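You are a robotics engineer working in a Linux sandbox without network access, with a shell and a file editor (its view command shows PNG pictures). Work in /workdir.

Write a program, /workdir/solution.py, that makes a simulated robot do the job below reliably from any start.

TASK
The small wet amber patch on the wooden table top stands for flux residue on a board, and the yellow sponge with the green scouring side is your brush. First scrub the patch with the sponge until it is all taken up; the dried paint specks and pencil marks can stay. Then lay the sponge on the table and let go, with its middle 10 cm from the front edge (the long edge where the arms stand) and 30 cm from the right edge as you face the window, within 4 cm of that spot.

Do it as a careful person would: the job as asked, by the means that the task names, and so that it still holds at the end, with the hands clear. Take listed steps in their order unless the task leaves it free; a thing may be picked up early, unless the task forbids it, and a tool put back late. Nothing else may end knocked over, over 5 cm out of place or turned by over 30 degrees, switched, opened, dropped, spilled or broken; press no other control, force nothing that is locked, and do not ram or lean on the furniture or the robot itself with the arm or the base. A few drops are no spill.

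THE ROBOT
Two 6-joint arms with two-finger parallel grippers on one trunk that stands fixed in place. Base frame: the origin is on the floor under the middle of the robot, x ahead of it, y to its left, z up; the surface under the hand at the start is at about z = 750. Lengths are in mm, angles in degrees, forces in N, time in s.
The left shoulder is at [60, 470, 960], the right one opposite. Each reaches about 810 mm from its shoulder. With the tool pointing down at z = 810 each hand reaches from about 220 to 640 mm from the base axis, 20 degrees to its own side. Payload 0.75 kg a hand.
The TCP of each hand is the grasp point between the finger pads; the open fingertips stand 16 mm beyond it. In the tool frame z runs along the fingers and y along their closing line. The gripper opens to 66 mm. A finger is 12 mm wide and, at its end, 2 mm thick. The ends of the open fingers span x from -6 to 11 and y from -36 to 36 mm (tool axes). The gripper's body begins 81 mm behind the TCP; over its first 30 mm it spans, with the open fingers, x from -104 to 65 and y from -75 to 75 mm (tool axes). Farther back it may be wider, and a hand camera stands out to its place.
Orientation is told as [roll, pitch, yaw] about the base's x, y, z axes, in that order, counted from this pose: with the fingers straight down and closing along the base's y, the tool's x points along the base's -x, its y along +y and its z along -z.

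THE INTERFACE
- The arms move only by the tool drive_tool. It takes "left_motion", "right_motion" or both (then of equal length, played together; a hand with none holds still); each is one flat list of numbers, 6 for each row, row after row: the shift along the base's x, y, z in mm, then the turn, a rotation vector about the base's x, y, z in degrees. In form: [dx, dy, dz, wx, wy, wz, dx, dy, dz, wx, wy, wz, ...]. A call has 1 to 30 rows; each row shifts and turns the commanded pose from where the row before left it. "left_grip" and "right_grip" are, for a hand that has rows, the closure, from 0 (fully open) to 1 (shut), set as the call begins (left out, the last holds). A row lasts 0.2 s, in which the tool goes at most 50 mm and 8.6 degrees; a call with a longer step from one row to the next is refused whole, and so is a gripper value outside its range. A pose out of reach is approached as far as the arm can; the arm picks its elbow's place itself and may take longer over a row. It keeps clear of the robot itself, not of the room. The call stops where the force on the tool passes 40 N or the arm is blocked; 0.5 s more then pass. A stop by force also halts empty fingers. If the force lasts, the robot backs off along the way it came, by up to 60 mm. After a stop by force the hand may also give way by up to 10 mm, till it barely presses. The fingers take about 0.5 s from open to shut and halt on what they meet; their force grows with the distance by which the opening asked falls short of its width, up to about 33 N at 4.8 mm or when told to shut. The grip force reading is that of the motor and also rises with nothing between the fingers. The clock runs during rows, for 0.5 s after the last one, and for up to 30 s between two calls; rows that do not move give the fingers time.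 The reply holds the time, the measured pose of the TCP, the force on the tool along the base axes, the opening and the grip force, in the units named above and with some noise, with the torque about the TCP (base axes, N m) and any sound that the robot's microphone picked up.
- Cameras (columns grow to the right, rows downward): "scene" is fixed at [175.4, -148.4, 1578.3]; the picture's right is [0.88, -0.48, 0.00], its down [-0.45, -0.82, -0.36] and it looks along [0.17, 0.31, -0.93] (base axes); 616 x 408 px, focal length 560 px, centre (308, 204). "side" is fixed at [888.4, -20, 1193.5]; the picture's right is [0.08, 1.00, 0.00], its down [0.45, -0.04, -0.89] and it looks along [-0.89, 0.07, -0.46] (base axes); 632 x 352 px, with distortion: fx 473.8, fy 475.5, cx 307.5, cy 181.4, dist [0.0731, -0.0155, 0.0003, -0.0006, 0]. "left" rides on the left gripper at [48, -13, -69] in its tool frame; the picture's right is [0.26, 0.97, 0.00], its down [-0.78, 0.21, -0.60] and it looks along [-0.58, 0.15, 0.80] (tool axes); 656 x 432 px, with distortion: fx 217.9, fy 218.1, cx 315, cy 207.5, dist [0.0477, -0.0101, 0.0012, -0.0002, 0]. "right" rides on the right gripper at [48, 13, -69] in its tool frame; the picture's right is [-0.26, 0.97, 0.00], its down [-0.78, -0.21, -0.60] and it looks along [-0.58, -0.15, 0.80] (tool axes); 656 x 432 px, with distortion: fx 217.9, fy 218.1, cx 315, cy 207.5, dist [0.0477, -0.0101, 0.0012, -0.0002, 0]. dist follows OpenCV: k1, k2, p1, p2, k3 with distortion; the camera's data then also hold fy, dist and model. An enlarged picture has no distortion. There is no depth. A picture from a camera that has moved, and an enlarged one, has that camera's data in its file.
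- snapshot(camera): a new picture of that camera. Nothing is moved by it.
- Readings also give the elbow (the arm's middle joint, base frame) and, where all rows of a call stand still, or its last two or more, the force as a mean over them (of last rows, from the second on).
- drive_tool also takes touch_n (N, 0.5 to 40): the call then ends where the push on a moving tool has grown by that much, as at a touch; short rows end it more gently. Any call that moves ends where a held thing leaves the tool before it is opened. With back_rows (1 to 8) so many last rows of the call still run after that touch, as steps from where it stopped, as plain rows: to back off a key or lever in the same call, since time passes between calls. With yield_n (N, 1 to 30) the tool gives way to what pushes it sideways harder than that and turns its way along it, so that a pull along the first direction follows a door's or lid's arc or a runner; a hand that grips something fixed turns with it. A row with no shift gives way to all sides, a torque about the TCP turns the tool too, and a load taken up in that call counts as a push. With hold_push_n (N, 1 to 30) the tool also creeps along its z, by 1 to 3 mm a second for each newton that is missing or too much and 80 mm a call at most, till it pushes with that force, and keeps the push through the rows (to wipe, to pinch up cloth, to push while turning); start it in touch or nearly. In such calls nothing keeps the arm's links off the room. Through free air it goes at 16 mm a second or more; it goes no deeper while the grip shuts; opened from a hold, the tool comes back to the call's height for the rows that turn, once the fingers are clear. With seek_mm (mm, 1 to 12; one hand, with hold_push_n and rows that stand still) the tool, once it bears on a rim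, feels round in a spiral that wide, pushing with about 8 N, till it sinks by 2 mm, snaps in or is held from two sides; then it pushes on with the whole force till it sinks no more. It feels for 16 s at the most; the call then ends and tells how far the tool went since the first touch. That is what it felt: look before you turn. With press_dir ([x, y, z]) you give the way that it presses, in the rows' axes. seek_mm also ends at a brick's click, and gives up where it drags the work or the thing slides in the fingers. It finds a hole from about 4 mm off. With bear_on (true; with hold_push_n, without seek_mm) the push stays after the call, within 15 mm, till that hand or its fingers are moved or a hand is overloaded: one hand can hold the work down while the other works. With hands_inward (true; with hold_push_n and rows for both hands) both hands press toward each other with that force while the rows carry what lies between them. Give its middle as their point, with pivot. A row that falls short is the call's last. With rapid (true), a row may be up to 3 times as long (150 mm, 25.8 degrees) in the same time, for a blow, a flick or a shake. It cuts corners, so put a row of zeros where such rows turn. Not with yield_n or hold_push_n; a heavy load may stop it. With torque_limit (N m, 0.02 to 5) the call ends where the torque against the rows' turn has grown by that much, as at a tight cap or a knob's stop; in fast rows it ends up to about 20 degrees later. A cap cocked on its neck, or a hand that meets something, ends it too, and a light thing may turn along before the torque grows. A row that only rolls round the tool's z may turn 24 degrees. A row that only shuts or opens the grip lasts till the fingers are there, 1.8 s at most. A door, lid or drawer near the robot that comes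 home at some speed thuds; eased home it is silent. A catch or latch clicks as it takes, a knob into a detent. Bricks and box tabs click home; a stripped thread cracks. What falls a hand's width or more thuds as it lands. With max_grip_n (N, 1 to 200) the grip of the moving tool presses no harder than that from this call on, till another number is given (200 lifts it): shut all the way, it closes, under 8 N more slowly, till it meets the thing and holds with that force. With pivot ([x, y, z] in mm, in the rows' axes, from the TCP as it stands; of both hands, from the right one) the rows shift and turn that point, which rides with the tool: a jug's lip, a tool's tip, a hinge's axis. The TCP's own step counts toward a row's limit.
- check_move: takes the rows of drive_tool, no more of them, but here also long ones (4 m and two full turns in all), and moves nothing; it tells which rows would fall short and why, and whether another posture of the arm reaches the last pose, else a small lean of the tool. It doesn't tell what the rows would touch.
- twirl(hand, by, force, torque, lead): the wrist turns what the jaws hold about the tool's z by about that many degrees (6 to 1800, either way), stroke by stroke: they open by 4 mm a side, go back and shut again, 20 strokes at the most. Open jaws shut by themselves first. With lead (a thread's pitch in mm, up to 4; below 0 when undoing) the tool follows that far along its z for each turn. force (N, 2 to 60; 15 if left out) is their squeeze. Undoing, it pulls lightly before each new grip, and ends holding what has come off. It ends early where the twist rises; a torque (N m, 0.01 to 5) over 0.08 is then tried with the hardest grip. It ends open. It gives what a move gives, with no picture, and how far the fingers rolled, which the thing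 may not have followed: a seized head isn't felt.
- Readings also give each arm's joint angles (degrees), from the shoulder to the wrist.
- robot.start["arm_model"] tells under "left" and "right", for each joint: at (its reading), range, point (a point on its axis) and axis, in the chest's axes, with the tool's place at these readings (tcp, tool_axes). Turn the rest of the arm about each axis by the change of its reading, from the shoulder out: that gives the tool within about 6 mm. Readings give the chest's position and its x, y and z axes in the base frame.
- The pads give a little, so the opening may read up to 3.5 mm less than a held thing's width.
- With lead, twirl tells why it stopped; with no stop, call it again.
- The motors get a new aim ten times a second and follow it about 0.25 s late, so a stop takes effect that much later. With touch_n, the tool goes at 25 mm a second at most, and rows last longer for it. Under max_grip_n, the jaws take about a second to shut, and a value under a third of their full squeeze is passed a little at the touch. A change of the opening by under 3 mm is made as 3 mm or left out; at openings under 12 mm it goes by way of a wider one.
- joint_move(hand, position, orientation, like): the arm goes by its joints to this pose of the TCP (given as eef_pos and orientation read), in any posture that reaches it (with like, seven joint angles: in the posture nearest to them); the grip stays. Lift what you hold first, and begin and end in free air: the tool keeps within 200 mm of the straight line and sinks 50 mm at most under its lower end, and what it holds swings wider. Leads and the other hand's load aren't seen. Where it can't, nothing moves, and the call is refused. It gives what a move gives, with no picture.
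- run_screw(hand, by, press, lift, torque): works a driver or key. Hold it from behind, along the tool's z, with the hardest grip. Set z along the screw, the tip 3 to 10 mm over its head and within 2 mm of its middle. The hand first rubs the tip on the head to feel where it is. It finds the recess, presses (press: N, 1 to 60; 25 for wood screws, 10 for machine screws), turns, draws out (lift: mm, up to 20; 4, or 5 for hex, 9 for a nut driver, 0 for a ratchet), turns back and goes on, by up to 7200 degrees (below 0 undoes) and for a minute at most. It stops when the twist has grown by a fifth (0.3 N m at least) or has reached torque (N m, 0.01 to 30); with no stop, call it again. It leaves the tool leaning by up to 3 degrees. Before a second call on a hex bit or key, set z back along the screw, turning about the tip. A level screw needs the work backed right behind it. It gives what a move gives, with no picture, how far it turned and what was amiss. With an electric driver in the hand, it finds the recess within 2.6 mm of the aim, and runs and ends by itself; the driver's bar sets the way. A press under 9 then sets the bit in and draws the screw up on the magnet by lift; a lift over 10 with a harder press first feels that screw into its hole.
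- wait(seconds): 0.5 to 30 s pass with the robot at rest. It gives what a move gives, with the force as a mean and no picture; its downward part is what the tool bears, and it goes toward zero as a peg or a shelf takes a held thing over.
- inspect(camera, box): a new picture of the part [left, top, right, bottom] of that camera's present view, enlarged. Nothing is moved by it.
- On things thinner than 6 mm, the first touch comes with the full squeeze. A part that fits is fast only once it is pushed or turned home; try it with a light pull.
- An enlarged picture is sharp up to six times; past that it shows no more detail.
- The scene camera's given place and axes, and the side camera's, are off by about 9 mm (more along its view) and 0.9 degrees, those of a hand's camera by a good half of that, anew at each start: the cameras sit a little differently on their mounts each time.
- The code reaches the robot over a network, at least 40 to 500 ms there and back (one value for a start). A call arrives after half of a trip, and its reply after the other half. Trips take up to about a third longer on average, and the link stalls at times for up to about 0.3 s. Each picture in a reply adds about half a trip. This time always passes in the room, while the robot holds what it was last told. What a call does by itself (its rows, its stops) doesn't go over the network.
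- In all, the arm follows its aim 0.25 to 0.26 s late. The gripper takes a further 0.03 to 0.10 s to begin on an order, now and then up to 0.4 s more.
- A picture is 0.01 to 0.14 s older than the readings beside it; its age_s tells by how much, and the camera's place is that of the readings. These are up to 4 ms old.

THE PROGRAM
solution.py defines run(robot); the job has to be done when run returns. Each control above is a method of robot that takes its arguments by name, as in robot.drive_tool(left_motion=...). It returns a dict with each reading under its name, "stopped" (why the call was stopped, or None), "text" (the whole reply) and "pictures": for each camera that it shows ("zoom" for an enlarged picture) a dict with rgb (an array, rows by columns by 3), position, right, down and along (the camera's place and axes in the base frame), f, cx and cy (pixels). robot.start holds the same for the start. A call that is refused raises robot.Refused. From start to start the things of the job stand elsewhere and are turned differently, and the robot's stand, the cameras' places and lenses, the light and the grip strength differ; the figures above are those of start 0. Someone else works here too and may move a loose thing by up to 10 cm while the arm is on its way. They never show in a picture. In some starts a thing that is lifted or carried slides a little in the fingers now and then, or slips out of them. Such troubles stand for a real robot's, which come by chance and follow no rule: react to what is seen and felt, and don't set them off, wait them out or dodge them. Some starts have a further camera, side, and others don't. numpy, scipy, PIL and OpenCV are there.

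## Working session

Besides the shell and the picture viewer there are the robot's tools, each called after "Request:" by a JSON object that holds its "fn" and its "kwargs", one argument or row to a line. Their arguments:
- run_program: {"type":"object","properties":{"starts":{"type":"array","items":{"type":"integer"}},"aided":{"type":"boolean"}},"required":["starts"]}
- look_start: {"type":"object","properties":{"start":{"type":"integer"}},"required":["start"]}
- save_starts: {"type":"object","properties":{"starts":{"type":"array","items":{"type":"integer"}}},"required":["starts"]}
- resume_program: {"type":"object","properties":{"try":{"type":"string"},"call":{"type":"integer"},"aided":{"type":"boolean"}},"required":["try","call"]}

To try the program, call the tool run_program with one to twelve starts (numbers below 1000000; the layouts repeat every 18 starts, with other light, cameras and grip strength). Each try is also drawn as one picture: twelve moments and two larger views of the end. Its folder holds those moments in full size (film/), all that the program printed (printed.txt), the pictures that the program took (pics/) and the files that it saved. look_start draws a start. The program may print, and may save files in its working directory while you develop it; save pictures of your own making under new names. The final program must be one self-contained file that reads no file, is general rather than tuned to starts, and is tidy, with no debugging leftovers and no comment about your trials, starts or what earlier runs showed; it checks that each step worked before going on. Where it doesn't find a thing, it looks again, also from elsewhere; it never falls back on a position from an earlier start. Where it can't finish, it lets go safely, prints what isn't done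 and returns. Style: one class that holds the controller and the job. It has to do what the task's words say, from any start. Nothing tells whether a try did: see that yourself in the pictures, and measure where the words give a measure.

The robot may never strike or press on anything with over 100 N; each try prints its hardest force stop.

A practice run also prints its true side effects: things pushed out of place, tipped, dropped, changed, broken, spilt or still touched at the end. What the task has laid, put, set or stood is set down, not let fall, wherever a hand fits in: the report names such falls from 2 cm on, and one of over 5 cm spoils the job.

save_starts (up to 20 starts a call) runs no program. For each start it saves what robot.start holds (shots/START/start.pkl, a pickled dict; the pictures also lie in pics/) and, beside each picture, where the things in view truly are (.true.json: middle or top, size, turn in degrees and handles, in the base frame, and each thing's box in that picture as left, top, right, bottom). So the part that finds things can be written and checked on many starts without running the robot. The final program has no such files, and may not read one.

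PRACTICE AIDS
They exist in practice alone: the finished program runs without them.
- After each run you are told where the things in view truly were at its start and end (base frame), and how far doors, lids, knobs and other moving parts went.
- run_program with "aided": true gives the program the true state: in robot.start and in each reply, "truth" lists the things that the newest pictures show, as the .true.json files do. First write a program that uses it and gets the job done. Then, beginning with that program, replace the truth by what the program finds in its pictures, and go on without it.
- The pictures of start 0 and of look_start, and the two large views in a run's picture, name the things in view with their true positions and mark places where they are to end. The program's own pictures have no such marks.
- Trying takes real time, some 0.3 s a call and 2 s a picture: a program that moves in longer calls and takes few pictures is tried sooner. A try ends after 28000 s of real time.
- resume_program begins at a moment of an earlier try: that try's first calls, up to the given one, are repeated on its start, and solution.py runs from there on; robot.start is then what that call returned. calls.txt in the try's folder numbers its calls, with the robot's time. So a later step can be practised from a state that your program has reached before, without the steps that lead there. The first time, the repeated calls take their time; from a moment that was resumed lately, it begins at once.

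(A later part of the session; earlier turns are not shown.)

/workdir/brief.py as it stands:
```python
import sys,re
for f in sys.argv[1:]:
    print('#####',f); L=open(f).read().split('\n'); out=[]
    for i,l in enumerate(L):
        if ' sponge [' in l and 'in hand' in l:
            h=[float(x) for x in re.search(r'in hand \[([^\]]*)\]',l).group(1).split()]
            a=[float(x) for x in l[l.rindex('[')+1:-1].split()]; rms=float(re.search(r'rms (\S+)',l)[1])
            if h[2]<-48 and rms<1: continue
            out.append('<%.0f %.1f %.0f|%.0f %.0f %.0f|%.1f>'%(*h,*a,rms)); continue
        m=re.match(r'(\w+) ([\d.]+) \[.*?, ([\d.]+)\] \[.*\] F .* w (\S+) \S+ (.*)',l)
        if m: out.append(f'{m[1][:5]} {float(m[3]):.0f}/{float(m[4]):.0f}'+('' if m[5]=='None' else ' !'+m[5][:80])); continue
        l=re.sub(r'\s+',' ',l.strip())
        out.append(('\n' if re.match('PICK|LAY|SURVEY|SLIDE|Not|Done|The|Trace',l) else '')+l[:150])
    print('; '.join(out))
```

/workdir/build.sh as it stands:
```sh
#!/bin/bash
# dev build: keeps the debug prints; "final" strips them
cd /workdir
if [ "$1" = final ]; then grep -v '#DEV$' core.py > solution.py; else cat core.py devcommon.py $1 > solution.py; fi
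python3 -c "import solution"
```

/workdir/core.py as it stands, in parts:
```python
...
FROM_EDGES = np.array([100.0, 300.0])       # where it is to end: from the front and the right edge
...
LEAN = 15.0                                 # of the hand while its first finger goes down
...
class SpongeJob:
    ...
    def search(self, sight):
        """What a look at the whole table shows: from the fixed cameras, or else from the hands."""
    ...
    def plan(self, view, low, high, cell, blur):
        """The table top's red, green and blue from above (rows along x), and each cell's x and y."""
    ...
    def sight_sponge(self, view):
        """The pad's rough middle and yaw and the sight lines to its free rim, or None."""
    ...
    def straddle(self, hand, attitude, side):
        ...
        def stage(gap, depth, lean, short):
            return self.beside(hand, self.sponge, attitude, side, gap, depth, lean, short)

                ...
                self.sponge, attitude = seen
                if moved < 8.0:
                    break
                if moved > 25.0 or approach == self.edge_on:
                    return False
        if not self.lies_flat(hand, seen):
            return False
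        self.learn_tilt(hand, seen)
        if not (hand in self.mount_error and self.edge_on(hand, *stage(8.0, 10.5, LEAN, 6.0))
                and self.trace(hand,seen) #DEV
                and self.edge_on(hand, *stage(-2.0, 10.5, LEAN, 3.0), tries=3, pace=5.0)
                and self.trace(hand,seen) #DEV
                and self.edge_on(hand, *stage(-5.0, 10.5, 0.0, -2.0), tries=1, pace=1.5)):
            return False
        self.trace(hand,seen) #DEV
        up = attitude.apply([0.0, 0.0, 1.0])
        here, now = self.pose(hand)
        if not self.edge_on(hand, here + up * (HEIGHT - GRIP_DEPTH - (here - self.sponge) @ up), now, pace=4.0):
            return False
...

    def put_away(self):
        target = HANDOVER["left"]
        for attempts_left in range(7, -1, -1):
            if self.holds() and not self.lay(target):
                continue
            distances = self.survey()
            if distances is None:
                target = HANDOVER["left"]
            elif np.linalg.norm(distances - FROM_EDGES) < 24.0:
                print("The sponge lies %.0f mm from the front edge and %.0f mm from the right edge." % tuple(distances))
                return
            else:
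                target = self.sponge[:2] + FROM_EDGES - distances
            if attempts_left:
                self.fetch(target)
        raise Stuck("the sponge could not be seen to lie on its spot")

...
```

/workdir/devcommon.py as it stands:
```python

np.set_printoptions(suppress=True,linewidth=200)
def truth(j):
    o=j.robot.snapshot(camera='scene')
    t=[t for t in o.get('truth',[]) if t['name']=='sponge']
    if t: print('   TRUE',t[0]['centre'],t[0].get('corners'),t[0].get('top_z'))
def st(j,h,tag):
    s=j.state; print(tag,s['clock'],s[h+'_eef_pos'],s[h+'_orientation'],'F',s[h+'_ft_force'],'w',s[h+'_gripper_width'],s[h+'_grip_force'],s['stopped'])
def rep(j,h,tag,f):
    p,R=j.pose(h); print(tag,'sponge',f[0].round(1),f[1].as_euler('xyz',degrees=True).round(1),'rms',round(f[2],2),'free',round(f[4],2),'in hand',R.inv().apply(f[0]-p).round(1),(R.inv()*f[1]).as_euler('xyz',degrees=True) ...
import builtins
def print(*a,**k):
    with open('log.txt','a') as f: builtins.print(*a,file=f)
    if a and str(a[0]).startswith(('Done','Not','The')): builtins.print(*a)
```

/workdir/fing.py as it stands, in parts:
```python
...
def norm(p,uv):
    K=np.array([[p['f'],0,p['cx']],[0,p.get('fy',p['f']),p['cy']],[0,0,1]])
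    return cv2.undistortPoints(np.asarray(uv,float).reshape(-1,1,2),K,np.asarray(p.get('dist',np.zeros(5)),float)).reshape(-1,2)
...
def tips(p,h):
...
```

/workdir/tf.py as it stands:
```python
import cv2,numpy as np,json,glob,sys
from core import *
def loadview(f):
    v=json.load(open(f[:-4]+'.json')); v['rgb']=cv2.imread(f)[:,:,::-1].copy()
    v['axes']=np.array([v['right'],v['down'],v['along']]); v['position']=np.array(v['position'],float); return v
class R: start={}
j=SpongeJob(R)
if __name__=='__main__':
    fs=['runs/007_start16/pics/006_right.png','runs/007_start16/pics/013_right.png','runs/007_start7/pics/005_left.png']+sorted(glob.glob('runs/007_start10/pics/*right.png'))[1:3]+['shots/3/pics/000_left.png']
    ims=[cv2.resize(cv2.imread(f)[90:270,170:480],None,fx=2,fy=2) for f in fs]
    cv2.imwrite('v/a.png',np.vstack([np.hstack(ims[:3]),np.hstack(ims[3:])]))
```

```bash
cd /workdir; ls runs/020_start0; python3 brief.py runs/020_start{0,7,6,8}/log.txt
```

```text
calls.txt
film
film.png
log.txt
pics
printed.txt
solution.py
##### runs/020_start0/log.txt
patch [395. 148.] [39. 46.5] 1291.5; fingertips left [ 5.4 -0. 0.1] 0.16; patch [417. 142.] [37.5 48. ] 1251.0; patch [416. 145.] [36. 48.] 1255.5; 
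PICK right [359. -34. 766.]; fingertips right [ 8.6 -0.2 -8.3] 0.23; tips [-9 -1] [ 9 16]; tips [ 3 -2] [-2 15]; tips [ 8 11] [-6 11]; <2 -1.4 -18|0 -2 -2|0.4>; <2 -0.8 -12|0 -2 -2|0.4>; gripp 775/47; carri 795/44; 
LAY right [310. 10.] 0 0; carri 801/44; down 776/44; slack 778/44; 
PICK left [311. 14. 764.]; tips [ 7 15] [-7 -2]; tips [-1 15] [ 2 -1]; tips [-5 11] [ 8 11]; <0 0.4 -14|0 -1 1|0.3>; gripp 782/44; carri 803/42; carri 804/42; down 778/43; scrub 774/43; scrub 773/43; carri 802/42; carri 802/42; residue noise 0.0026 amber 0 film 0 maxyellow 0.011; 
LAY left [310. -10.] 0 0; carri 804/42; down 776/43; slack 778/43; <1 0.3 -46|0 2 0|0.2>; edge 1 127 317.3 4.0; edge 0 150 68.6 -2.5; 
SURVEY [311.8 4. 763.4] [ 68.6 317.3]; 
PICK right [312. 4. 763.]; tips [-7 -2] [ 7 15]; tips [ 3 -2] [-2 15]; tips [10 9] [-7 10]; <4 -1.0 -17|-1 -2 -0|0.4>; <3 -0.8 -8|0 -2 -1|0.4>; gripp 771/47; carri 800/46; 
LAY right [343. -13.] 0 0; carri 795/46; down 772/46; slack 773/46; edge 1 165 307.2 4.0; <69 -35.5 -70|-0 -0 64|1.1>; edge 0 227 101.6 -3.5; 
SURVEY [346.3 -9.5 763.6] [101.6 307.2]; 
The sponge lies 102 mm from the front edge and 307 mm from the right edge.; 
Done: the patch is gone and the sponge is on its spot.; 
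##### runs/020_start7/log.txt
patch [316. 142.] [37.5 48. ] 1302.75; fingertips left [ 2.5 -0.3 -1.7] 0.2; patch [315. 141.] [36. 46.5] 1244.25; patch [315. 143.] [34.5 46.5] 1179.0; 
PICK left [226. 13. 766.]; 
SLIDE left [226. 11. 763.]; on top 20.4 [212.6, 9.6, 791.5] [-0.9, 0.9, 0.1] F [-1.7, 6.1, 8.8] w 25.9 0.0 None; drawn 791/26; 
PICK left [246. 11. 763.]; 
SLIDE left [246. 13. 763.]; on top 36.7 [232.6, 12.6, 791.8] [-1.6, 1.0, -0.3] F [-5.8, 7.9, 8.3] w 25.9 0.0 None; drawn 792/26; 
PICK left [266. 13. 763.]; tips [ 8 14] [-8 -3]; tips [-2 15] [ 2 -3]; tips [-4 10] [ 7 11]; <4 0.3 -12|-1 0 2|0.5>; gripp 774/47; carri 797/44; carri 799/44; down 774/44; scrub 771/45; scrub 771/45; carri 799/44; carri 805/44; residue noise 0.0033 amber 0 film 0 maxyellow 0.012; 
LAY left [310. -10.] 0 0; carri 799/44; down 774/44; slack 778/44; <5 0.2 -41|1 -0 0|0.2>; fingertips right [-1.4 -0.1 1.9] 0.29; <33 -161.9 -182|-1 -0 -53|1.1>; edge 1 147 310.8 -3.5; <80 -29.5 -72|0 0 -53|1.4>; edge 0 210 173.0 1.0; 
SURVEY [319.7 -6.9 762.1] [173. 310.8]; 
PICK right [320. -7. 762.]; tips [-8 -2] [ 8 15]; tips [ 1 -3] [-1 14]; tips [ 8 11] [-5 11]; <2 -0.9 -15|1 -0 -4|0.6>; <2 -0.8 -11|0 -1 -4|0.4>; gripp 774/46; carri 794/44; 
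LAY right [247. -18.] 0 0; carri 799/44; down 774/44; slack 776/44; <4 -0.5 -44|0 -1 -2|0.2>; <32 -158.2 -187|-0 0 69|1.4>; edge 1 120 302.7 -2.0; <143 -21.0 -67|-0 0 69|1.5>; edge 0 235 95.7 0.5; 
SURVEY [252.6 -18.9 761.5] [ 95.7 302.7]; 
The sponge lies 96 mm from the front edge and 303 mm from the right edge.; 
Done: the patch is gone and the sponge is on its spot.; 
##### runs/020_start6/log.txt
patch [366. 48.] [28.5 46.5] 987.75; fingertips left [-6.8 0.6 -0.1] 0.27; patch [368. 62.] [37.5 46.5] 1305.0; patch [368. 61.] [36. 48.] 1296.0; 
PICK right [ 266. -163. 766.]; fingertips right [ 2.2 -2.6 4. ] 0.25; 
SLIDE right [ 269. -150. 766.]; on top 24.5 [255.1, -150.6, 793.4] [0.5, -2.1, 0.2] F [-8.5, -11.5, 7.8] w 26.0 0.0 None; drawn 792/26; 
PICK right [ 289. -150. 766.]; tips [ 8 11] [-8 -6]; tips [-2 11] [ 2 -6]; tips [-5 12] [ 8 12]; <-5 0.8 -14|0 0 -0|0.4>; gripp 780/44; carri 800/41; 
LAY right [310. 10.] 0 0; carri 800/41; down 776/41; slack 777/41; 
PICK left [310. 7. 766.]; tips [ 8 14] [-7 -3]; tips [-2 13] [ 2 -4]; tips [-4 11] [ 7 11]; <-1 0.5 -10|0 3 1|0.2>; gripp 776/46; carri 793/45; carri 799/45; down 775/45; scrub 770/45; scrub 770/45; carri 796/45; carri 796/45; residue noise 0.0030 amber 0 film 0 maxyellow 0.018; 
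LAY left [310. -10.] 0 0; carri 794/45; down 773/45; slack 777/45; <-2 -0.2 -40|-1 -1 -0|0.2>; <20 -154.9 -173|-2 -2 -51|1.0>; edge 1 120 413.5 -0.5; <88 -25.8 -67|0 -0 -52|2.0>; edge 0 231 109.1 -3.0; 
SURVEY [306.2 -5.5 765.7] [109.1 413.5]; 
PICK right [306. -5. 766.]; tips [-7 -3] [ 8 14]; tips [ 2 -2] [-2 15]; tips [ 8 11] [-5 11]; <5 -1.4 -17|0 -1 -4|0.3>; <5 -1.9 -13|1 -1 -4|0.7>; gripp 778/45; carri 801/41; 
LAY right [ 297. -119.] 0 0; carri 803/41; down 779/42; slack 780/41; <22 -149.3 -177|0 2 58|1.1>; edge 1 154 297.7 -0.5; <90 -23.7 -68|-0 -0 58|1.4>; edge 0 225 107.2 -1.5; 
SURVEY [ 304.6 -115.3 765.3] [107.2 297.7]; 
The sponge lies 107 mm from the front edge and 298 mm from the right edge.; 
Done: the patch is gone and the sponge is on its spot.; 
##### runs/020_start8/log.txt
patch [361. 158.] [36. 46.5] 1210.5; fingertips left [ 4.9 -0.8 -4.1] 0.18; patch [369. 158.] [36. 46.5] 1269.0; patch [368. 158.] [36. 48.] 1253.25; 
PICK left [277. 7. 766.]; tips [ 7 14] [-7 -2]; tips [-2 14] [ 2 -3]; tips [-6 10] [ 9 10]; <1 1.3 -9|8 -1 1|1.9>; <-1 3.0 -42|-0 1 2|0.2>; 
PICK left [291. -2. 764.]; tips [ 8 14] [-8 -3]; tips [-2 15] [ 3 -2]; tips [-4 10] [ 7 10]; <-3 0.8 -11|0 0 3|0.3>; gripp 776/39; carri 795/37; carri 798/37; down 774/38; scrub 770/38; scrub 770/38; carri 797/37; carri 798/37; residue noise 0.0033 amber 0 film 0 maxyellow 0.014; 
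LAY left [310. -10.] 0 0; carri 792/37; down 772/38; slack 774/37; <-3 0.2 -46|-2 1 1|0.2>; fingertips right [ 2.2 4.1 -5.6] 0.32; edge 1 158 307.4 -1.0; <91 -31.6 -74|1 0 -53|1.1>; edge 0 262 118.4 2.0; 
SURVEY [302.8 -16.1 766.2] [118.4 307.4]; 
The sponge lies 118 mm from the front edge and 307 mm from the right edge.; 
Done: the patch is gone and the sponge is on its spot.; 
```

View /workdir/runs/020_start7/film.png

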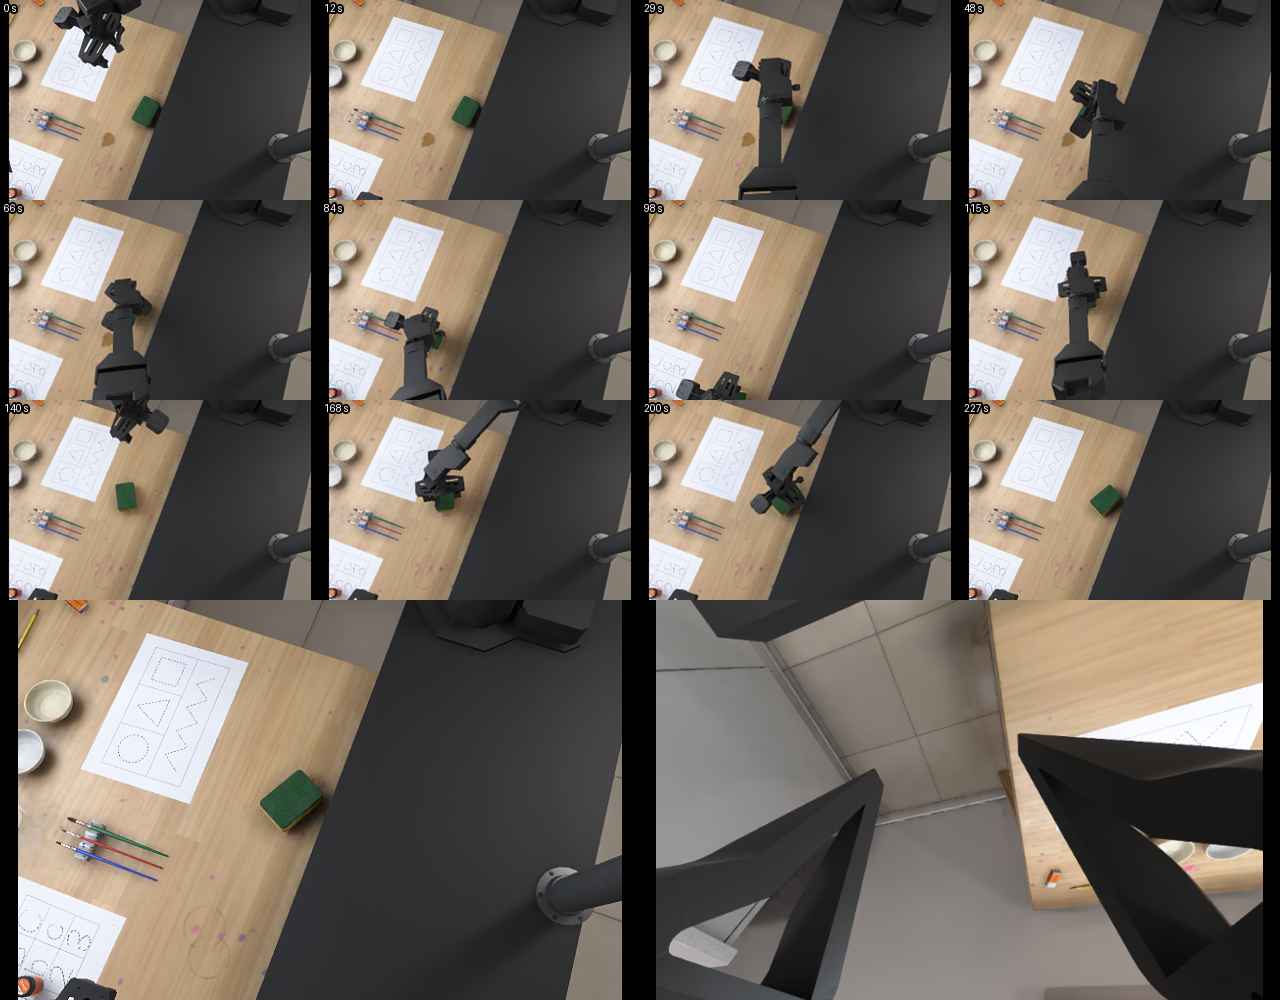

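```bash
cd /workdir && python3 - <<'E'
s=open('core.py').read()
def rep(a,b,n=1):
    global s
    assert s.count(a)==n,(a,s.count(a))
    s=s.replace(a,b)
rep("stage(8.0, 10.5, LEAN, 6.0)","stage(8.0, 8.5, LEAN, 6.0)")
rep("stage(-2.0, 10.5, LEAN, 3.0)","stage(-2.0, 8.5, LEAN, 3.0)")
rep('''            elif np.linalg.norm(distances - FROM_EDGES) < 24.0:
''','''            elif np.linalg.norm(distances - FROM_EDGES) < 24.0 and self.has_stayed():
''')
rep('''    def put_away(self):''','''    def has_stayed(self):
        """Whether the sponge is still where it was measured once both hands have left."""
        sighting, _ = self.search(self.sight_sponge)
        return sighting is not None and np.linalg.norm(sighting[0] - self.sponge) < 55.0

    def put_away(self):''')
open('core.py','w').write(s)
E
./build.sh; cat > brief.py <<'E'
import sys,re
for f in sys.argv[1:]:
    print('#####',f); L=open(f).read().split('\n'); out=[]; tips=[]
    for i,l in enumerate(L):
        if ' sponge [' in l and 'in hand' in l:
            h=[float(x) for x in re.search(r'in hand \[([^\]]*)\]',l).group(1).split()]
            a=[float(x) for x in l[l.rindex('[')+1:-1].split()]; rms=float(re.search(r'rms (\S+)',l)[1])
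            if (h[2]<-38 and rms<1 and abs(a[0])<18 and abs(a[1])<7) or (h[2]<-60 and rms<2.5 and abs(h[0])+abs(h[1])>70): continue
            out.append('<%.0f %.0f %.0f|%.0f %.0f|%.1f>'%(*h,*a[:2],rms)); continue
        if l.startswith('tips'):
            v=[int(x) for x in re.findall(r'-?\d+',l)]; tips.append(max(v[1],v[3]))
            if len(tips)==3: out.append('d%d/%d/%d'%tuple(tips)); tips=[]
            continue
        if re.match(r'\s*(edge \d \d+ \d|patch|fingertips \w+ .* 0\.[0-5]\d*$)',l) : continue
        m=re.match(r'([\w ]+?) ([\d.]+) \[.*?, ([\d.]+)\] \[.*\] F .* w (\S+) \S+ (.*)',l)
        if m:
            if m[1] in('carried','slack','drawn') and m[5]=='None' and float(m[4])>33: continue
            out.append(f'{m[1][:2]}{float(m[3]):.0f}/{float(m[4]):.0f}'+('' if m[5]=='None' else ' !'+m[5][:70])); continue
        l=re.sub(r'\s+',' ',l.strip()).replace('. ',' ').replace('.]',']').replace('residue noise ','res ')
        if l.startswith(('The sponge lies','Done')): l=l[:4] if l[0]=='D' else ''
        out.append(('\n' if re.match('PICK|Not|The|Trace',l) else '')+l[:150])
    print(' '.join(out))
E
```

```text
(no output)
```

Request:
{"fn": "run_program", "kwargs": {
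  "starts": [19,20,21,22,23,27,28,29,30,31]
}}

```text
start 19: the program ran to its end; ended at 291 s after 193 calls; force stops 0; side effects: none; picture: runs/021_start19/film.png
truly, at the start (base frame, mm): sponge middle [365.0, -96.0, 766.0]; painting table top [650.0, 400.0, 750.0], turned -90.0 degrees; round brush middle [602.0, 187.0, 760.0], turned 0.0 degrees; fine brush middle [602.0, 165.0, 759.0], turned 0.0 degrees; thick brush middle [602.0, 143.0, 761.0], turned 0.0 degrees; jar cap middle [569.0, 424.0, 783.0], turned -55.0 degrees; brush rest middle [645.0, 165.0, 758.0], turned -90.0 degrees; paint jar middle [569.0, 424.0, 768.0], turned -55.0 degrees; jar cap middle [622.0, 406.0, 783.0], turned 147.0 degrees; paint jar middle [622.0, 406.0, 768.0], turned 147.0 degrees; letter worksheet middle [637.0, 409.0, 750.0], its own corners [[532.0, 557.0, 750.0], [532.0, 260.0, 750.0], [742.0, 260.0, 750.0], [742.0, 557.0, 750.0]], 100% lying open; paint jar middle [587.0, 484.0, 768.0], turned -90.0 degrees; shape worksheet middle [625.0, -100.0, 750.0], its own corners [[515.0, 45.0, 750.0], [525.0, -252.0, 750.0], [735.0, -245.0, 750.0], [725.0, 52.0, 750.0]], 100% lying open; paint jar middle [621.0, 485.0, 768.0], turned -90.0 degrees
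truly, at the end (base frame, mm): 
The sponge clings to the fingers; setting it down again.
The sponge lies 107 mm from the front edge and 302 mm from the right edge.
Done: the patch is gone and the sponge is on its spot.

start 20: the program ran to its end; ended at 256 s after 161 calls; force stops 0; side effects: none; picture: runs/021_start20/film.png
truly, at the start (base frame, mm): sponge middle [349.0, -73.0, 766.0]; painting table top [650.0, 350.0, 750.0], turned -90.0 degrees; shape worksheet middle [625.0, -150.0, 750.0], its own corners [[515.0, -5.0, 750.0], [525.0, -302.0, 750.0], [735.0, -295.0, 750.0], [725.0, 2.0, 750.0]], 100% lying open; fine brush middle [602.0, 115.0, 759.0], turned 0.0 degrees; round brush middle [602.0, 137.0, 760.0], turned 0.0 degrees; thick brush middle [601.0, 93.0, 761.0], turned 0.0 degrees; brush rest middle [645.0, 115.0, 758.0], turned -90.0 degrees; paint jar middle [622.0, 356.0, 768.0], turned 147.0 degrees
truly, at the end (base frame, mm): sponge middle [352.0, -62.0, 766.0]; paint jar middle [569.0, 374.0, 768.0], turned -55.0 degrees; letter worksheet middle [637.0, 359.0, 750.0], its own corners [[532.0, 507.0, 750.0], [532.0, 210.0, 750.0], [742.0, 210.0, 750.0], [742.0, 507.0, 750.0]], 100% lying open
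The sponge lies 110 mm from the front edge and 294 mm from the right edge.
Done: the patch is gone and the sponge is on its spot.

start 21: the program ran to its end; ended at 289 s after 178 calls; force stops 0; side effects: none; picture: runs/021_start21/film.png
truly, at the start (base frame, mm): sponge middle [426.0, -70.0, 766.0]; painting table top [650.0, 350.0, 750.0], turned -90.0 degrees; fine brush middle [602.0, 115.0, 759.0], turned 0.0 degrees; round brush middle [602.0, 137.0, 760.0], turned 0.0 degrees; thick brush middle [601.0, 93.0, 761.0], turned 0.0 degrees; brush rest middle [645.0, 115.0, 758.0], turned -90.0 degrees; jar cap middle [569.0, 374.0, 783.0], turned -55.0 degrees; paint jar middle [569.0, 374.0, 768.0], turned -55.0 degrees; shape worksheet middle [625.0, -150.0, 750.0], its own corners [[515.0, -5.0, 750.0], [525.0, -302.0, 750.0], [735.0, -295.0, 750.0], [725.0, 2.0, 750.0]], 100% lying open; jar cap middle [622.0, 356.0, 783.0], turned 147.0 degrees
truly, at the end (base frame, mm): sponge middle [337.0, -69.0, 766.0]; paint jar middle [569.0, 374.0, 768.0], turned -55.0 degrees; letter worksheet middle [637.0, 359.0, 750.0], its own corners [[532.0, 507.0, 750.0], [532.0, 210.0, 750.0], [742.0, 210.0, 750.0], [742.0, 507.0, 750.0]], 100% lying open
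The sponge clings to the fingers; setting it down again.
The sponge lies 99 mm from the front edge and 301 mm from the right edge.
Done: the patch is gone and the sponge is on its spot.

start 22: the program ran to its end; ended at 289 s after 191 calls; force stops 0; side effects: none; picture: runs/021_start22/film.png
truly, at the start (base frame, mm): sponge middle [409.0, -106.0, 766.0]; painting table top [650.0, 350.0, 750.0], turned -90.0 degrees; fine brush middle [601.0, 115.0, 759.0], turned 0.0 degrees; round brush middle [601.0, 137.0, 760.0], turned 0.0 degrees; thick brush middle [601.0, 93.0, 761.0], turned 0.0 degrees; shape worksheet middle [625.0, -150.0, 750.0], its own corners [[515.0, -5.0, 750.0], [525.0, -302.0, 750.0], [735.0, -295.0, 750.0], [725.0, 2.0, 750.0]], 100% lying open; brush rest middle [645.0, 115.0, 758.0], turned -90.0 degrees; jar cap middle [569.0, 374.0, 783.0], turned -55.0 degrees; paint jar middle [569.0, 374.0, 768.0], turned -55.0 degrees; jar cap middle [622.0, 356.0, 783.0], turned 148.0 degrees; paint jar middle [622.0, 356.0, 768.0], turned 148.0 degrees; letter worksheet middle [637.0, 359.0, 750.0], its own corners [[532.0, 507.0, 750.0], [532.0, 210.0, 750.0], [742.0, 210.0, 750.0], [742.0, 507.0, 750.0]], 100% lying open
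truly, at the end (base frame, mm): sponge middle [333.0, -70.0, 766.0]; letter worksheet middle [637.0, 359.0, 750.0], its own corners [[532.0, 507.0, 750.0], [532.0, 210.0, 750.0], [742.0, 210.0, 750.0], [742.0, 507.0, 750.0]], 100% lying open
The sponge clings to the fingers; setting it down again.
The sponge clings to the fingers; setting it down again.
The sponge lies 92 mm from the front edge and 302 mm from the right edge.
Done: the patch is gone and the sponge is on its spot.

start 23: the program ran to its end; ended at 188 s after 110 calls; force stops 0; side effects: none; picture: runs/021_start23/film.png
truly, at the start (base frame, mm): sponge middle [353.0, -151.0, 766.0]; painting table top [600.0, 400.0, 750.0], turned -90.0 degrees; fine brush middle [552.0, 165.0, 759.0], turned 0.0 degrees; round brush middle [552.0, 187.0, 760.0], turned 0.0 degrees; thick brush middle [552.0, 143.0, 761.0], turned 0.0 degrees; shape worksheet middle [575.0, -100.0, 750.0], its own corners [[465.0, 45.0, 750.0], [475.0, -252.0, 750.0], [685.0, -245.0, 750.0], [675.0, 52.0, 750.0]], 100% lying open; brush rest middle [595.0, 165.0, 758.0], turned -90.0 degrees
truly, at the end (base frame, mm): sponge middle [310.0, -10.0, 766.0]; painting table top [600.0, 400.0, 750.0], turned -90.0 degrees; jar cap middle [519.0, 424.0, 783.0], turned -55.0 degrees; paint jar middle [519.0, 424.0, 768.0], turned -55.0 degrees; jar cap middle [572.0, 406.0, 783.0], turned 147.0 degrees; paint jar middle [537.0, 484.0, 768.0], turned -90.0 degrees; paint jar middle [572.0, 406.0, 768.0], turned 147.0 degrees; letter worksheet middle [587.0, 409.0, 750.0], its own corners [[482.0, 557.0, 750.0], [482.0, 260.0, 750.0], [692.0, 260.0, 750.0], [692.0, 557.0, 750.0]], 100% lying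 open; round brush middle [552.0, 187.0, 760.0], turned 0.0 degrees; fine brush middle [552.0, 165.0, 759.0], turned 0.0 degrees
The sponge lies 118 mm from the front edge and 308 mm from the right edge.
Done: the patch is gone and the sponge is on its spot.

start 27: the program ran to its end; ended at 264 s after 166 calls; force stops 0; side effects: none; picture: runs/021_start27/film.png
truly, at the start (base frame, mm): sponge middle [371.0, -16.0, 766.0]; painting table top [650.0, 350.0, 750.0], turned -90.0 degrees; shape worksheet middle [625.0, -150.0, 750.0], its own corners [[515.0, -5.0, 750.0], [525.0, -302.0, 750.0], [735.0, -295.0, 750.0], [725.0, 2.0, 750.0]], 100% lying open; fine brush middle [602.0, 115.0, 759.0], turned 0.0 degrees; round brush middle [602.0, 137.0, 760.0], turned 0.0 degrees; thick brush middle [601.0, 93.0, 761.0], turned 0.0 degrees; brush rest middle [645.0, 115.0, 758.0], turned -90.0 degrees; jar cap middle [569.0, 374.0, 783.0], turned -55.0 degrees; paint jar middle [569.0, 374.0, 768.0], turned -55.0 degrees; jar cap middle [622.0, 356.0, 783.0], turned 147.0 degrees
truly, at the end (base frame, mm): sponge middle [345.0, -66.0, 766.0]; painting table top [650.0, 350.0, 750.0], turned -90.0 degrees; jar cap middle [569.0, 374.0, 783.0], turned -55.0 degrees; paint jar middle [569.0, 374.0, 768.0], turned -55.0 degrees; paint jar middle [587.0, 434.0, 768.0], turned -90.0 degrees; jar cap middle [622.0, 356.0, 783.0], turned 147.0 degrees; paint jar middle [621.0, 435.0, 768.0], turned -90.0 degrees; paint jar middle [622.0, 356.0, 768.0], turned 147.0 degrees; letter worksheet middle [637.0, 359.0, 750.0], its own corners [[532.0, 507.0, 750.0], [532.0, 210.0, 750.0], [742.0, 210.0, 750.0], [742.0, 507.0, 750.0]],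 100% lying open
The sponge lies 98 mm from the front edge and 303 mm from the right edge.
Done: the patch is gone and the sponge is on its spot.

start 28: the program ran to its end; ended at 299 s after 159 calls; force stops 0; side effects: none; picture: runs/021_start28/film.png
truly, at the start (base frame, mm): sponge middle [410.0, -230.0, 766.0]; painting table top [650.0, 300.0, 750.0], turned -90.0 degrees; fine brush middle [601.0, 65.0, 759.0], turned 0.0 degrees; round brush middle [601.0, 87.0, 760.0], turned 0.0 degrees; thick brush middle [601.0, 43.0, 761.0], turned 0.0 degrees; shape worksheet middle [625.0, -200.0, 750.0], its own corners [[515.0, -55.0, 750.0], [525.0, -352.0, 750.0], [735.0, -345.0, 750.0], [725.0, -48.0, 750.0]], 100% lying open; brush rest middle [645.0, 65.0, 758.0], turned -90.0 degrees; jar cap middle [569.0, 324.0, 783.0], turned -55.0 degrees; paint jar middle [569.0, 324.0, 768.0], turned -55.0 degrees; jar cap middle [622.0, 306.0, 783.0], turned 148.0 degrees; paint jar middle [622.0, 306.0, 768.0], turned 148.0 degrees
truly, at the end (base frame, mm): 
The sponge lies 99 mm from the front edge and 304 mm from the right edge.
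Done: the patch is gone and the sponge is on its spot.

start 29: the program ran to its end; ended at 249 s after 168 calls; force stops 0; side effects: none; picture: runs/021_start29/film.png
truly, at the start (base frame, mm): sponge middle [330.0, -100.0, 766.0]; painting table top [600.0, 350.0, 750.0], turned -90.0 degrees; round brush middle [552.0, 137.0, 760.0], turned 0.0 degrees; fine brush middle [552.0, 115.0, 759.0], turned 0.0 degrees; thick brush middle [551.0, 93.0, 761.0], turned 0.0 degrees; jar cap middle [519.0, 374.0, 783.0], turned -55.0 degrees; brush rest middle [595.0, 115.0, 758.0], turned -90.0 degrees; shape worksheet middle [575.0, -150.0, 750.0], its own corners [[465.0, -5.0, 750.0], [475.0, -302.0, 750.0], [685.0, -295.0, 750.0], [675.0, 2.0, 750.0]], 100% lying open; jar cap middle [572.0, 356.0, 783.0], turned 147.0 degrees; paint jar middle [572.0, 356.0, 768.0], turned 147.0 degrees; letter worksheet middle [587.0, 359.0, 750.0], its own corners [[482.0, 507.0, 750.0], [482.0, 210.0, 750.0], [692.0, 210.0, 750.0], [692.0, 507.0, 750.0]], 100% lying open; paint jar middle [537.0, 434.0, 768.0], turned -90.0 degrees; paint jar middle [604.0, 435.0, 768.0], turned -90.0 degrees; rinsing glass middle [750.0, 135.0, 796.0], turned -90.0 degrees
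truly, at the end (base frame, mm): sponge middle [277.0, -74.0, 766.0]; painting table top [600.0, 350.0, 750.0], turned -90.0 degrees; jar cap middle [519.0, 374.0, 783.0], turned -55.0 degrees; paint jar middle [519.0, 374.0, 768.0], turned -55.0 degrees; paint jar middle [537.0, 434.0, 768.0], turned -90.0 degrees; jar cap middle [572.0, 356.0, 783.0], turned 147.0 degrees; paint jar middle [572.0, 356.0, 768.0], turned 147.0 degrees; paint jar middle [571.0, 435.0, 768.0], turned -90.0 degrees; letter worksheet middle [587.0, 359.0, 750.0], its own corners [[482.0, 507.0, 750.0], [482.0, 210.0, 750.0], [692.0, 210.0, 750.0], [692.0, 507.0, 750.0]], 100% lying open; round brush middle [552.0, 137.0, 760.0], turned 0.0 degrees; shape worksheet middle [575.0, -150.0, 750.0], its own corners [[465.0, -5.0, 750.0], [475.0, -302.0, 750.0], [685.0, -295.0, 750.0], [675.0, 2.0, 750.0]], 100% lying open
The sponge lies 88 mm from the front edge and 302 mm from the right edge.
Done: the patch is gone and the sponge is on its spot.

start 30: the program ran to its end; ended at 307 s after 182 calls; force stops 0; side effects: none; picture: runs/021_start30/film.png
truly, at the start (base frame, mm): sponge middle [385.0, -200.0, 766.0]; painting table top [600.0, 300.0, 750.0], turned -90.0 degrees; shape worksheet middle [575.0, -200.0, 750.0], its own corners [[465.0, -55.0, 750.0], [475.0, -352.0, 750.0], [685.0, -345.0, 750.0], [675.0, -48.0, 750.0]], 100% lying open; fine brush middle [552.0, 65.0, 759.0], turned 0.0 degrees; thick brush middle [551.0, 43.0, 761.0], turned 0.0 degrees; round brush middle [552.0, 87.0, 760.0], turned 0.0 degrees; brush rest middle [595.0, 65.0, 758.0], turned -90.0 degrees; jar cap middle [519.0, 324.0, 783.0], turned -55.0 degrees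; paint jar middle [519.0, 324.0, 768.0], turned -55.0 degrees; jar cap middle [572.0, 306.0, 783.0], turned 147.0 degrees; paint jar middle [572.0, 306.0, 768.0], turned 147.0 degrees; letter worksheet middle [587.0, 309.0, 750.0], its own corners [[482.0, 457.0, 750.0], [482.0, 160.0, 750.0], [692.0, 160.0, 750.0], [692.0, 457.0, 750.0]], 100% lying open
truly, at the end (base frame, mm): 
The sponge clings to the fingers; setting it down again.
The sponge lies 96 mm from the front edge and 305 mm from the right edge.
Done: the patch is gone and the sponge is on its spot.

start 31: the program ran to its end; ended at 317 s after 161 calls; force stops 0; side effects: none; picture: runs/021_start31/film.png
truly, at the start (base frame, mm): sponge middle [399.0, -119.0, 766.0]; painting table top [650.0, 300.0, 750.0], turned -90.0 degrees; shape worksheet middle [625.0, -200.0, 750.0], its own corners [[515.0, -55.0, 750.0], [525.0, -352.0, 750.0], [735.0, -345.0, 750.0], [725.0, -48.0, 750.0]], 100% lying open; fine brush middle [601.0, 65.0, 759.0], turned 0.0 degrees; round brush middle [601.0, 87.0, 760.0], turned 0.0 degrees; thick brush middle [601.0, 43.0, 761.0], turned 0.0 degrees; jar cap middle [569.0, 324.0, 783.0], turned -55.0 degrees; brush rest middle [645.0, 65.0, 758.0], turned -90.0 degrees; paint jar middle [569.0, 324.0, 768.0], turned -55.0 degrees; jar cap middle [622.0, 306.0, 783.0], turned 148.0 degrees; paint jar middle [622.0, 306.0, 768.0], turned 148.0 degrees; letter worksheet middle [637.0, 309.0, 750.0], its own corners [[532.0, 457.0, 750.0], [532.0, 160.0, 750.0], [742.0, 160.0, 750.0], [742.0, 457.0, 750.0]], 100% lying open; paint jar middle [587.0, 384.0, 768.0], turned -90.0 degrees; paint jar middle [620.0, 385.0, 768.0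], turned -90.0 degrees
truly, at the end (base frame, mm): 
The sponge lies 90 mm from the front edge and 304 mm from the right edge.
Done: the patch is gone and the sponge is on its spot.
```

```bash
cd /workdir; python3 brief.py runs/021_start{19,20,21,22,23,27,28,29,30,31}/log.txt
```

```text
##### runs/021_start19/log.txt

PICK right [377 -85 766] d11/12/12 <2 -1 -15|-0 1|0.5> gr780/44 LAY right [310 10] 0 0 do775/41 <11 1 -37|5 10|0.4> 
The sponge clings to the fingers; setting it down again. gr777/44 LAY right [310 10] 0 0 do775/41 
PICK left [322 27 765] d13/14/11 <1 2 -14|-1 -0|0.5> gr780/44 do776/41 sc771/41 sc770/41 res 0.0039 amber 0 film 0 maxyellow 0.015 LAY left [310 -10] 0 0 do776/41 <43 -160 -181|-1 -1|3.7> SURVEY [314.5 -9.3 764.7] [ 70.5 306.7] 
PICK right [314 -9 765] d12/12/11 <4 -2 -14|0 1|1.2> gr779/44 LAY right [344 -16] 0 0 do776/40 SURVEY [351.7 -15.2 763.9] [107.4 301.7]  Done 
##### runs/021_start20/log.txt

PICK right [344 -81 766] d12/12/10 <3 -1 -7|-0 -2|0.3> gr771/42 LAY right [310 10] 0 0 do769/38 
PICK left [314 10 765] d12/13/10 <0 0 -12|-0 0|0.3> gr781/39 do778/36 sc775/36 sc775/36 res 0.0027 amber 0 film 0 maxyellow 0.010 LAY left [310 -10] 0 0 do779/36 SURVEY [321.2 -10.7 764.7] [ 70.9 353 ] 
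PICK right [321 -11 765] d11/11/11 <4 -3 -14|1 -1|1.1> gr779/36 ca796/32 LAY right [350 -64] 0 0 ca802/32 do777/32 sl779/32 SURVEY [361 -66.6 764.7] [109.6 294.5]  Done 
##### runs/021_start21/log.txt

PICK right [447 -45 766] d11/11/12 <1 -2 -14|0 0|0.8> gr781/45 LAY right [310 10] 0 0 do776/40 <11 1 -32|-2 14|0.4> 
The sponge clings to the fingers; setting it down again. gr779/45 LAY right [310 10] 0 0 do777/43 
PICK left [319 27 769] d8/10/10 <2 2 -14|-1 1|0.5> gr781/44 do776/42 sc772/42 sc772/42 res 0.0026 amber 0 film 0 maxyellow 0.011 LAY left [310 -10] 0 0 do773/42 SURVEY [315 -11.5 768.5] [ 75.3 358.4] 
PICK right [315 -12 768] d12/11/11 <-0 -1 -9|-0 -0|0.3> gr777/47 LAY right [340 -70] 0 0 do776/45 SURVEY [338.7 -70.5 767.6] [ 99.1 300.5]  Done 
##### runs/021_start22/log.txt

PICK right [ 407 -109 766] d11/12/12 <-0 -0 -10|-1 0|0.3> gr777/46 LAY right [310 10] 0 0 do775/45 <-1 5 -38|15 5|0.4> 
The sponge clings to the fingers; setting it down again. gr775/46 LAY right [310 10] 0 0 do772/46 
PICK left [307 12 768] d12/13/11 <3 1 -16|-0 -0|0.8> <4 2 -13|-1 -1|1.5> <2 0 -17|-5 9|0.7> 
The sponge clings to the fingers; setting it down again. gr776/44 do774/43 sc771/43 sc771/43 res 0.0029 amber 0 film 0 maxyellow 0.015 LAY left [310 -10] 0 0 do776/43 SURVEY [310.1 -11.7 767.1] [ 75.1 364.3] 
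PICK right [310 -12 767] d13/13/11 <-2 -1 -11|-1 0|0.3> gr777/46 LAY right [335 -76] 0 0 do774/45 SURVEY [328.4 -75.9 767.1] [ 91.5 301.7]  Done 
##### runs/021_start23/log.txt

PICK right [ 364 -145 766] d12/13/10 <0 0 -11|-0 -1|0.3> gr776/46 LAY right [310 10] 0 0 do776/44 
PICK left [311 10 765] d14/13/11 <-1 1 -10|-0 1|0.3> gr776/45 do775/44 sc770/44 sc770/44 res 0.0025 amber 0 film 0 maxyellow 0.016 LAY left [310 -10] 0 0 do773/44 SURVEY [310.2 -9.4 765 ] [117.7 308.1]  Done 
##### runs/021_start27/log.txt

PICK right [371 -15 766] d10/11/11 <2 -1 -14|0 0|0.4> gr781/38 LAY right [310 10] 0 0 do775/35 
PICK left [310 21 767] d12/12/11 <1 1 -15|-1 -1|0.8> <1 0 -9|-0 -1|0.3> gr780/39 do782/37 sc776/38 sc776/38 res 0.0027 amber 0 film 0 maxyellow 0.011 LAY left [310 -10] 0 0 do779/38 SURVEY [311.9 -0.5 767.9] [ 68.9 367.9] 
PICK right [312 -1 768] d13/12/12 <1 -0 -13|-0 1|0.3> gr779/38 LAY right [343 -68] 0 0 do776/35 SURVEY [342.9 -66.1 767.1] [ 98.3 303.4]  Done 
##### runs/021_start28/log.txt

PICK right [ 420 -218 766] d12/13/9 <-1 -0 -12|-0 -0|0.2> gr778/45 LAY right [310 10] 0 0 do775/43 
PICK left [311 10 766] d10/11/11 <5 1 -17|-1 0|0.3> <6 2 -15|-1 -0|0.6> gr781/44 do780/40 sc775/40 sc775/40 res 0.0034 amber 0 film 0 maxyellow 0.014 LAY left [310 -10] 0 0 do780/40 SURVEY [316.6 -3.5 765.5] [ 75.6 407.7] 
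PICK right [317 -4 766] d13/13/11 <1 -0 -11|0 -0|0.3> gr776/45 LAY right [ 341 -111] 0 0 do775/43 SURVEY [ 341.1 -111.9 765.8] [ 98.7 303.9]  Done 
##### runs/021_start29/log.txt

PICK right [312 -98 766] d8/10/10 <4 0 -8|0 -1|0.4> gr776/40 LAY right [310 10] 0 0 do773/39 
PICK left [307 13 770] d9/9/11 <-1 -0 -11|0 1|0.4> gr776/39 do773/37 sc766/37 sc766/35 res 0.0029 amber 0 film 0 maxyellow 0.018 LAY left [310 -10] 0 0 do773/34 SURVEY [300.2 -22.9 768.9] [120.2 352.7] 
PICK right [300 -23 769] d13/12/11 <-4 -1 -10|-0 1|0.4> gr778/40 LAY right [280 -76] 0 0 do774/39 <126 -36 -76|-0 -2|2.6> SURVEY [270.2 -78.1 768.3] [ 88.5 301.8]  Done 
##### runs/021_start30/log.txt

PICK right [ 401 -201 766] d12/12/11 <-3 -0 -14|2 0|0.6> gr780/43 LAY right [310 10] 0 0 do778/41 
PICK left [306 9 766] d11/12/11 <2 1 -15|-1 0|0.7> gr781/43 do775/40 sc771/40 sc770/40 res 0.0033 amber 0 film 0 maxyellow 0.019 LAY left [310 -10] 0 0 do776/40 <2 4 -36|12 1|0.3> 
The sponge clings to the fingers; setting it down again. gr776/45 LAY left [310 -10] 0 0 do776/45 SURVEY [311.8 -10.5 766 ] [122.2 410.8] 
PICK right [312 -11 766] d12/14/11 <0 -1 -12|0 -0|0.3> gr778/45 LAY right [ 290 -121] 0 0 do776/44 SURVEY [ 286.2 -117.5 766 ] [ 96.1 304.5]  Done 
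##### runs/021_start31/log.txt

PICK right [ 393 -114 766] d13/13/10 <5 -0 -8|0 -1|0.3> gr775/40 LAY right [310 10] 0 0 do773/38 
PICK left [309 13 769] d9/10/11 <2 1 -15|0 0|0.3> gr780/37 ca805/33 do776/34 sc772/34 sc773/34 ca802/33 ca804/33 res 0.0026 amber 0 film 0 maxyellow 0.010 LAY left [310 -10] 0 0 ca798/33 do776/34 <83 -34 -73|1 1|2.7> SURVEY [309.8 -19.7 768.8] [ 76.4 404 ] 
PICK right [310 -20 769] d13/13/11 <-4 0 -8|-1 1|0.3> gr776/40 LAY right [ 333 -124] 0 0 do773/39 SURVEY [ 322.8 -126 767.7] [ 90.2 304.4]  Done 
```

```bash
cd /workdir && ls runs/021_start19/film runs/021_start19/pics/*.json | tail -8; ls runs/021_start19/film; cat runs/021_start19/pics/000_scene.json | head -c 600; tail -3 runs/021_start19/calls.txt
```

```text
04_74s.png
05_92s.png
06_118s.png
07_145s.png
08_178s.png
09_214s.png
10_265s.png
11_291s.png
00_0s.png
01_13s.png
02_35s.png
03_52s.png
04_74s.png
05_92s.png
06_118s.png
07_145s.png
08_178s.png
09_214s.png
10_265s.png
11_291s.png
{"position": [137.9, 84.0, 1622.7], "right": [-0.306, -0.952, 0.0], "down": [-0.9341, 0.3003, -0.193], "along": [0.1838, -0.0591, -0.9812], "f": 560.5, "cx": 308.0, "cy": 204.0, "age_s": 0.07}191 285.4 s drive_tool
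192 291.3 s drive_tool
193 291.4 s snapshot
```

```bash
cd /workdir && cat > verify.py <<'E'
"""Measure each try's end from its scene pictures, corrected by the true start position; sheet of patch before/after."""
import sys,glob,re,json,cv2,numpy as np,io,contextlib
from tf import loadview,j
START={0:(383,-31),1:(365,-96),2:(349,-73),3:(426,-70),4:(409,-106),5:(353,-151),6:(265,-157),7:(230,21),8:(284,-4),9:(371,-16),10:(410,-230),11:(330,-100),12:(385,-200),13:(399,-119),14:(404,-118),15:(318,-38),16:(336,-112),17:(351,-185)}
OFF={}
for ks,o in (((0,1),(0,0)),((2,3,4,9),(0,-50)),((5,8),(-50,0)),((6,12),(-50,-100)),((7,16),(-100,0)),((10,13),(0,-100)),((11,14,15,17),(-50,-50))):
    for k in ks: OFF[k]=np.array(o)
tiles=[]
for d in sys.argv[1:]:
    n=int(re.search(r'start(\d+)',d)[1]); L=n%18; goal=OFF[L]+(340,-20)
    fs=sorted(glob.glob(d+'/pics/*_scene.png')); a,b=loadview(fs[1]),loadview(fs[-1])
    sa,sb=j.sight_sponge(a),j.sight_sponge(b)
    end=None if sa is None or sb is None else sb[0][:2]-sa[0][:2]+START[L]
    first=''
    try:
        m=[np.array([float(x) for x in g.split()])[:2] for g in re.findall(r' sponge \[([^\]]*)\]',open(d+'/log.txt').read())[:3]]
        first='first looks off by '+str([int(np.linalg.norm(x-START[L])) for x in m])
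    except FileNotFoundError: pass
    print(n,'layout',L,'goal',goal,'end',None if end is None else end.round(),'miss',None if end is None else round(float(np.linalg.norm(end-goal))),first)
    z=sorted(glob.glob(d+'/pics/*_zoom.png'))
    if sa is None: continue
    c=OFF[L]+(417,146)+sa[0][:2]-START[L]; row=[]
    for v in (a,loadview(z[-1]) if z else b):
        r,g,bl,_=j.plan(v,c-55,c+55,0.7,0.3); row.append(np.dstack([bl,g,r])[::-1,::-1].clip(0,255).astype(np.uint8))
    if sb is not None:
        r,g,bl,_=j.plan(b,sb[0][:2]-79,sb[0][:2]+79,1.0,0.3); row.append(np.dstack([bl,g,r])[::-1,::-1].clip(0,255).astype(np.uint8))
    else: row.append(row[0]*0)
    t=np.ascontiguousarray(np.hstack(row)); cv2.putText(t,str(n),(3,14),0,.5,(0,0,255),1); tiles.append(t)
while len(tiles)%3: tiles.append(tiles[0]*0)
cv2.imwrite('v/a.png',np.vstack([np.hstack(tiles[i:i+3]) for i in range(0,len(tiles),3)]))
E
python3 verify.py runs/021_start*
```

```text
19 layout 1 goal [340 -20] end [348. -17.] miss 8 first looks off by [5, 2, 4]
20 layout 2 goal [340 -70] end [352. -62.] miss 14 first looks off by [12, 8, 8]
21 layout 3 goal [340 -70] end [334. -71.] miss 6 first looks off by [2, 2, 1]
22 layout 4 goal [340 -70] end [331. -70.] miss 9 first looks off by [7, 6, 6]
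23 layout 5 goal [290 -20] end [309. -11.] miss 21 first looks off by [0, 0, 0]
27 layout 9 goal [340 -70] end [346. -66.] miss 7 first looks off by [3, 2, 1]
28 layout 10 goal [ 340 -120] end [ 341. -116.] miss 4 first looks off by [2, 4, 3]
29 layout 11 goal [290 -70] end [278. -74.] miss 13 first looks off by [11, 10, 9]
30 layout 12 goal [ 290 -120] end [ 291. -121.] miss 1 first looks off by [7, 1, 1]
31 layout 13 goal [ 340 -120] end [ 329. -117.] miss 12 first looks off by [10, 13, 14]
```

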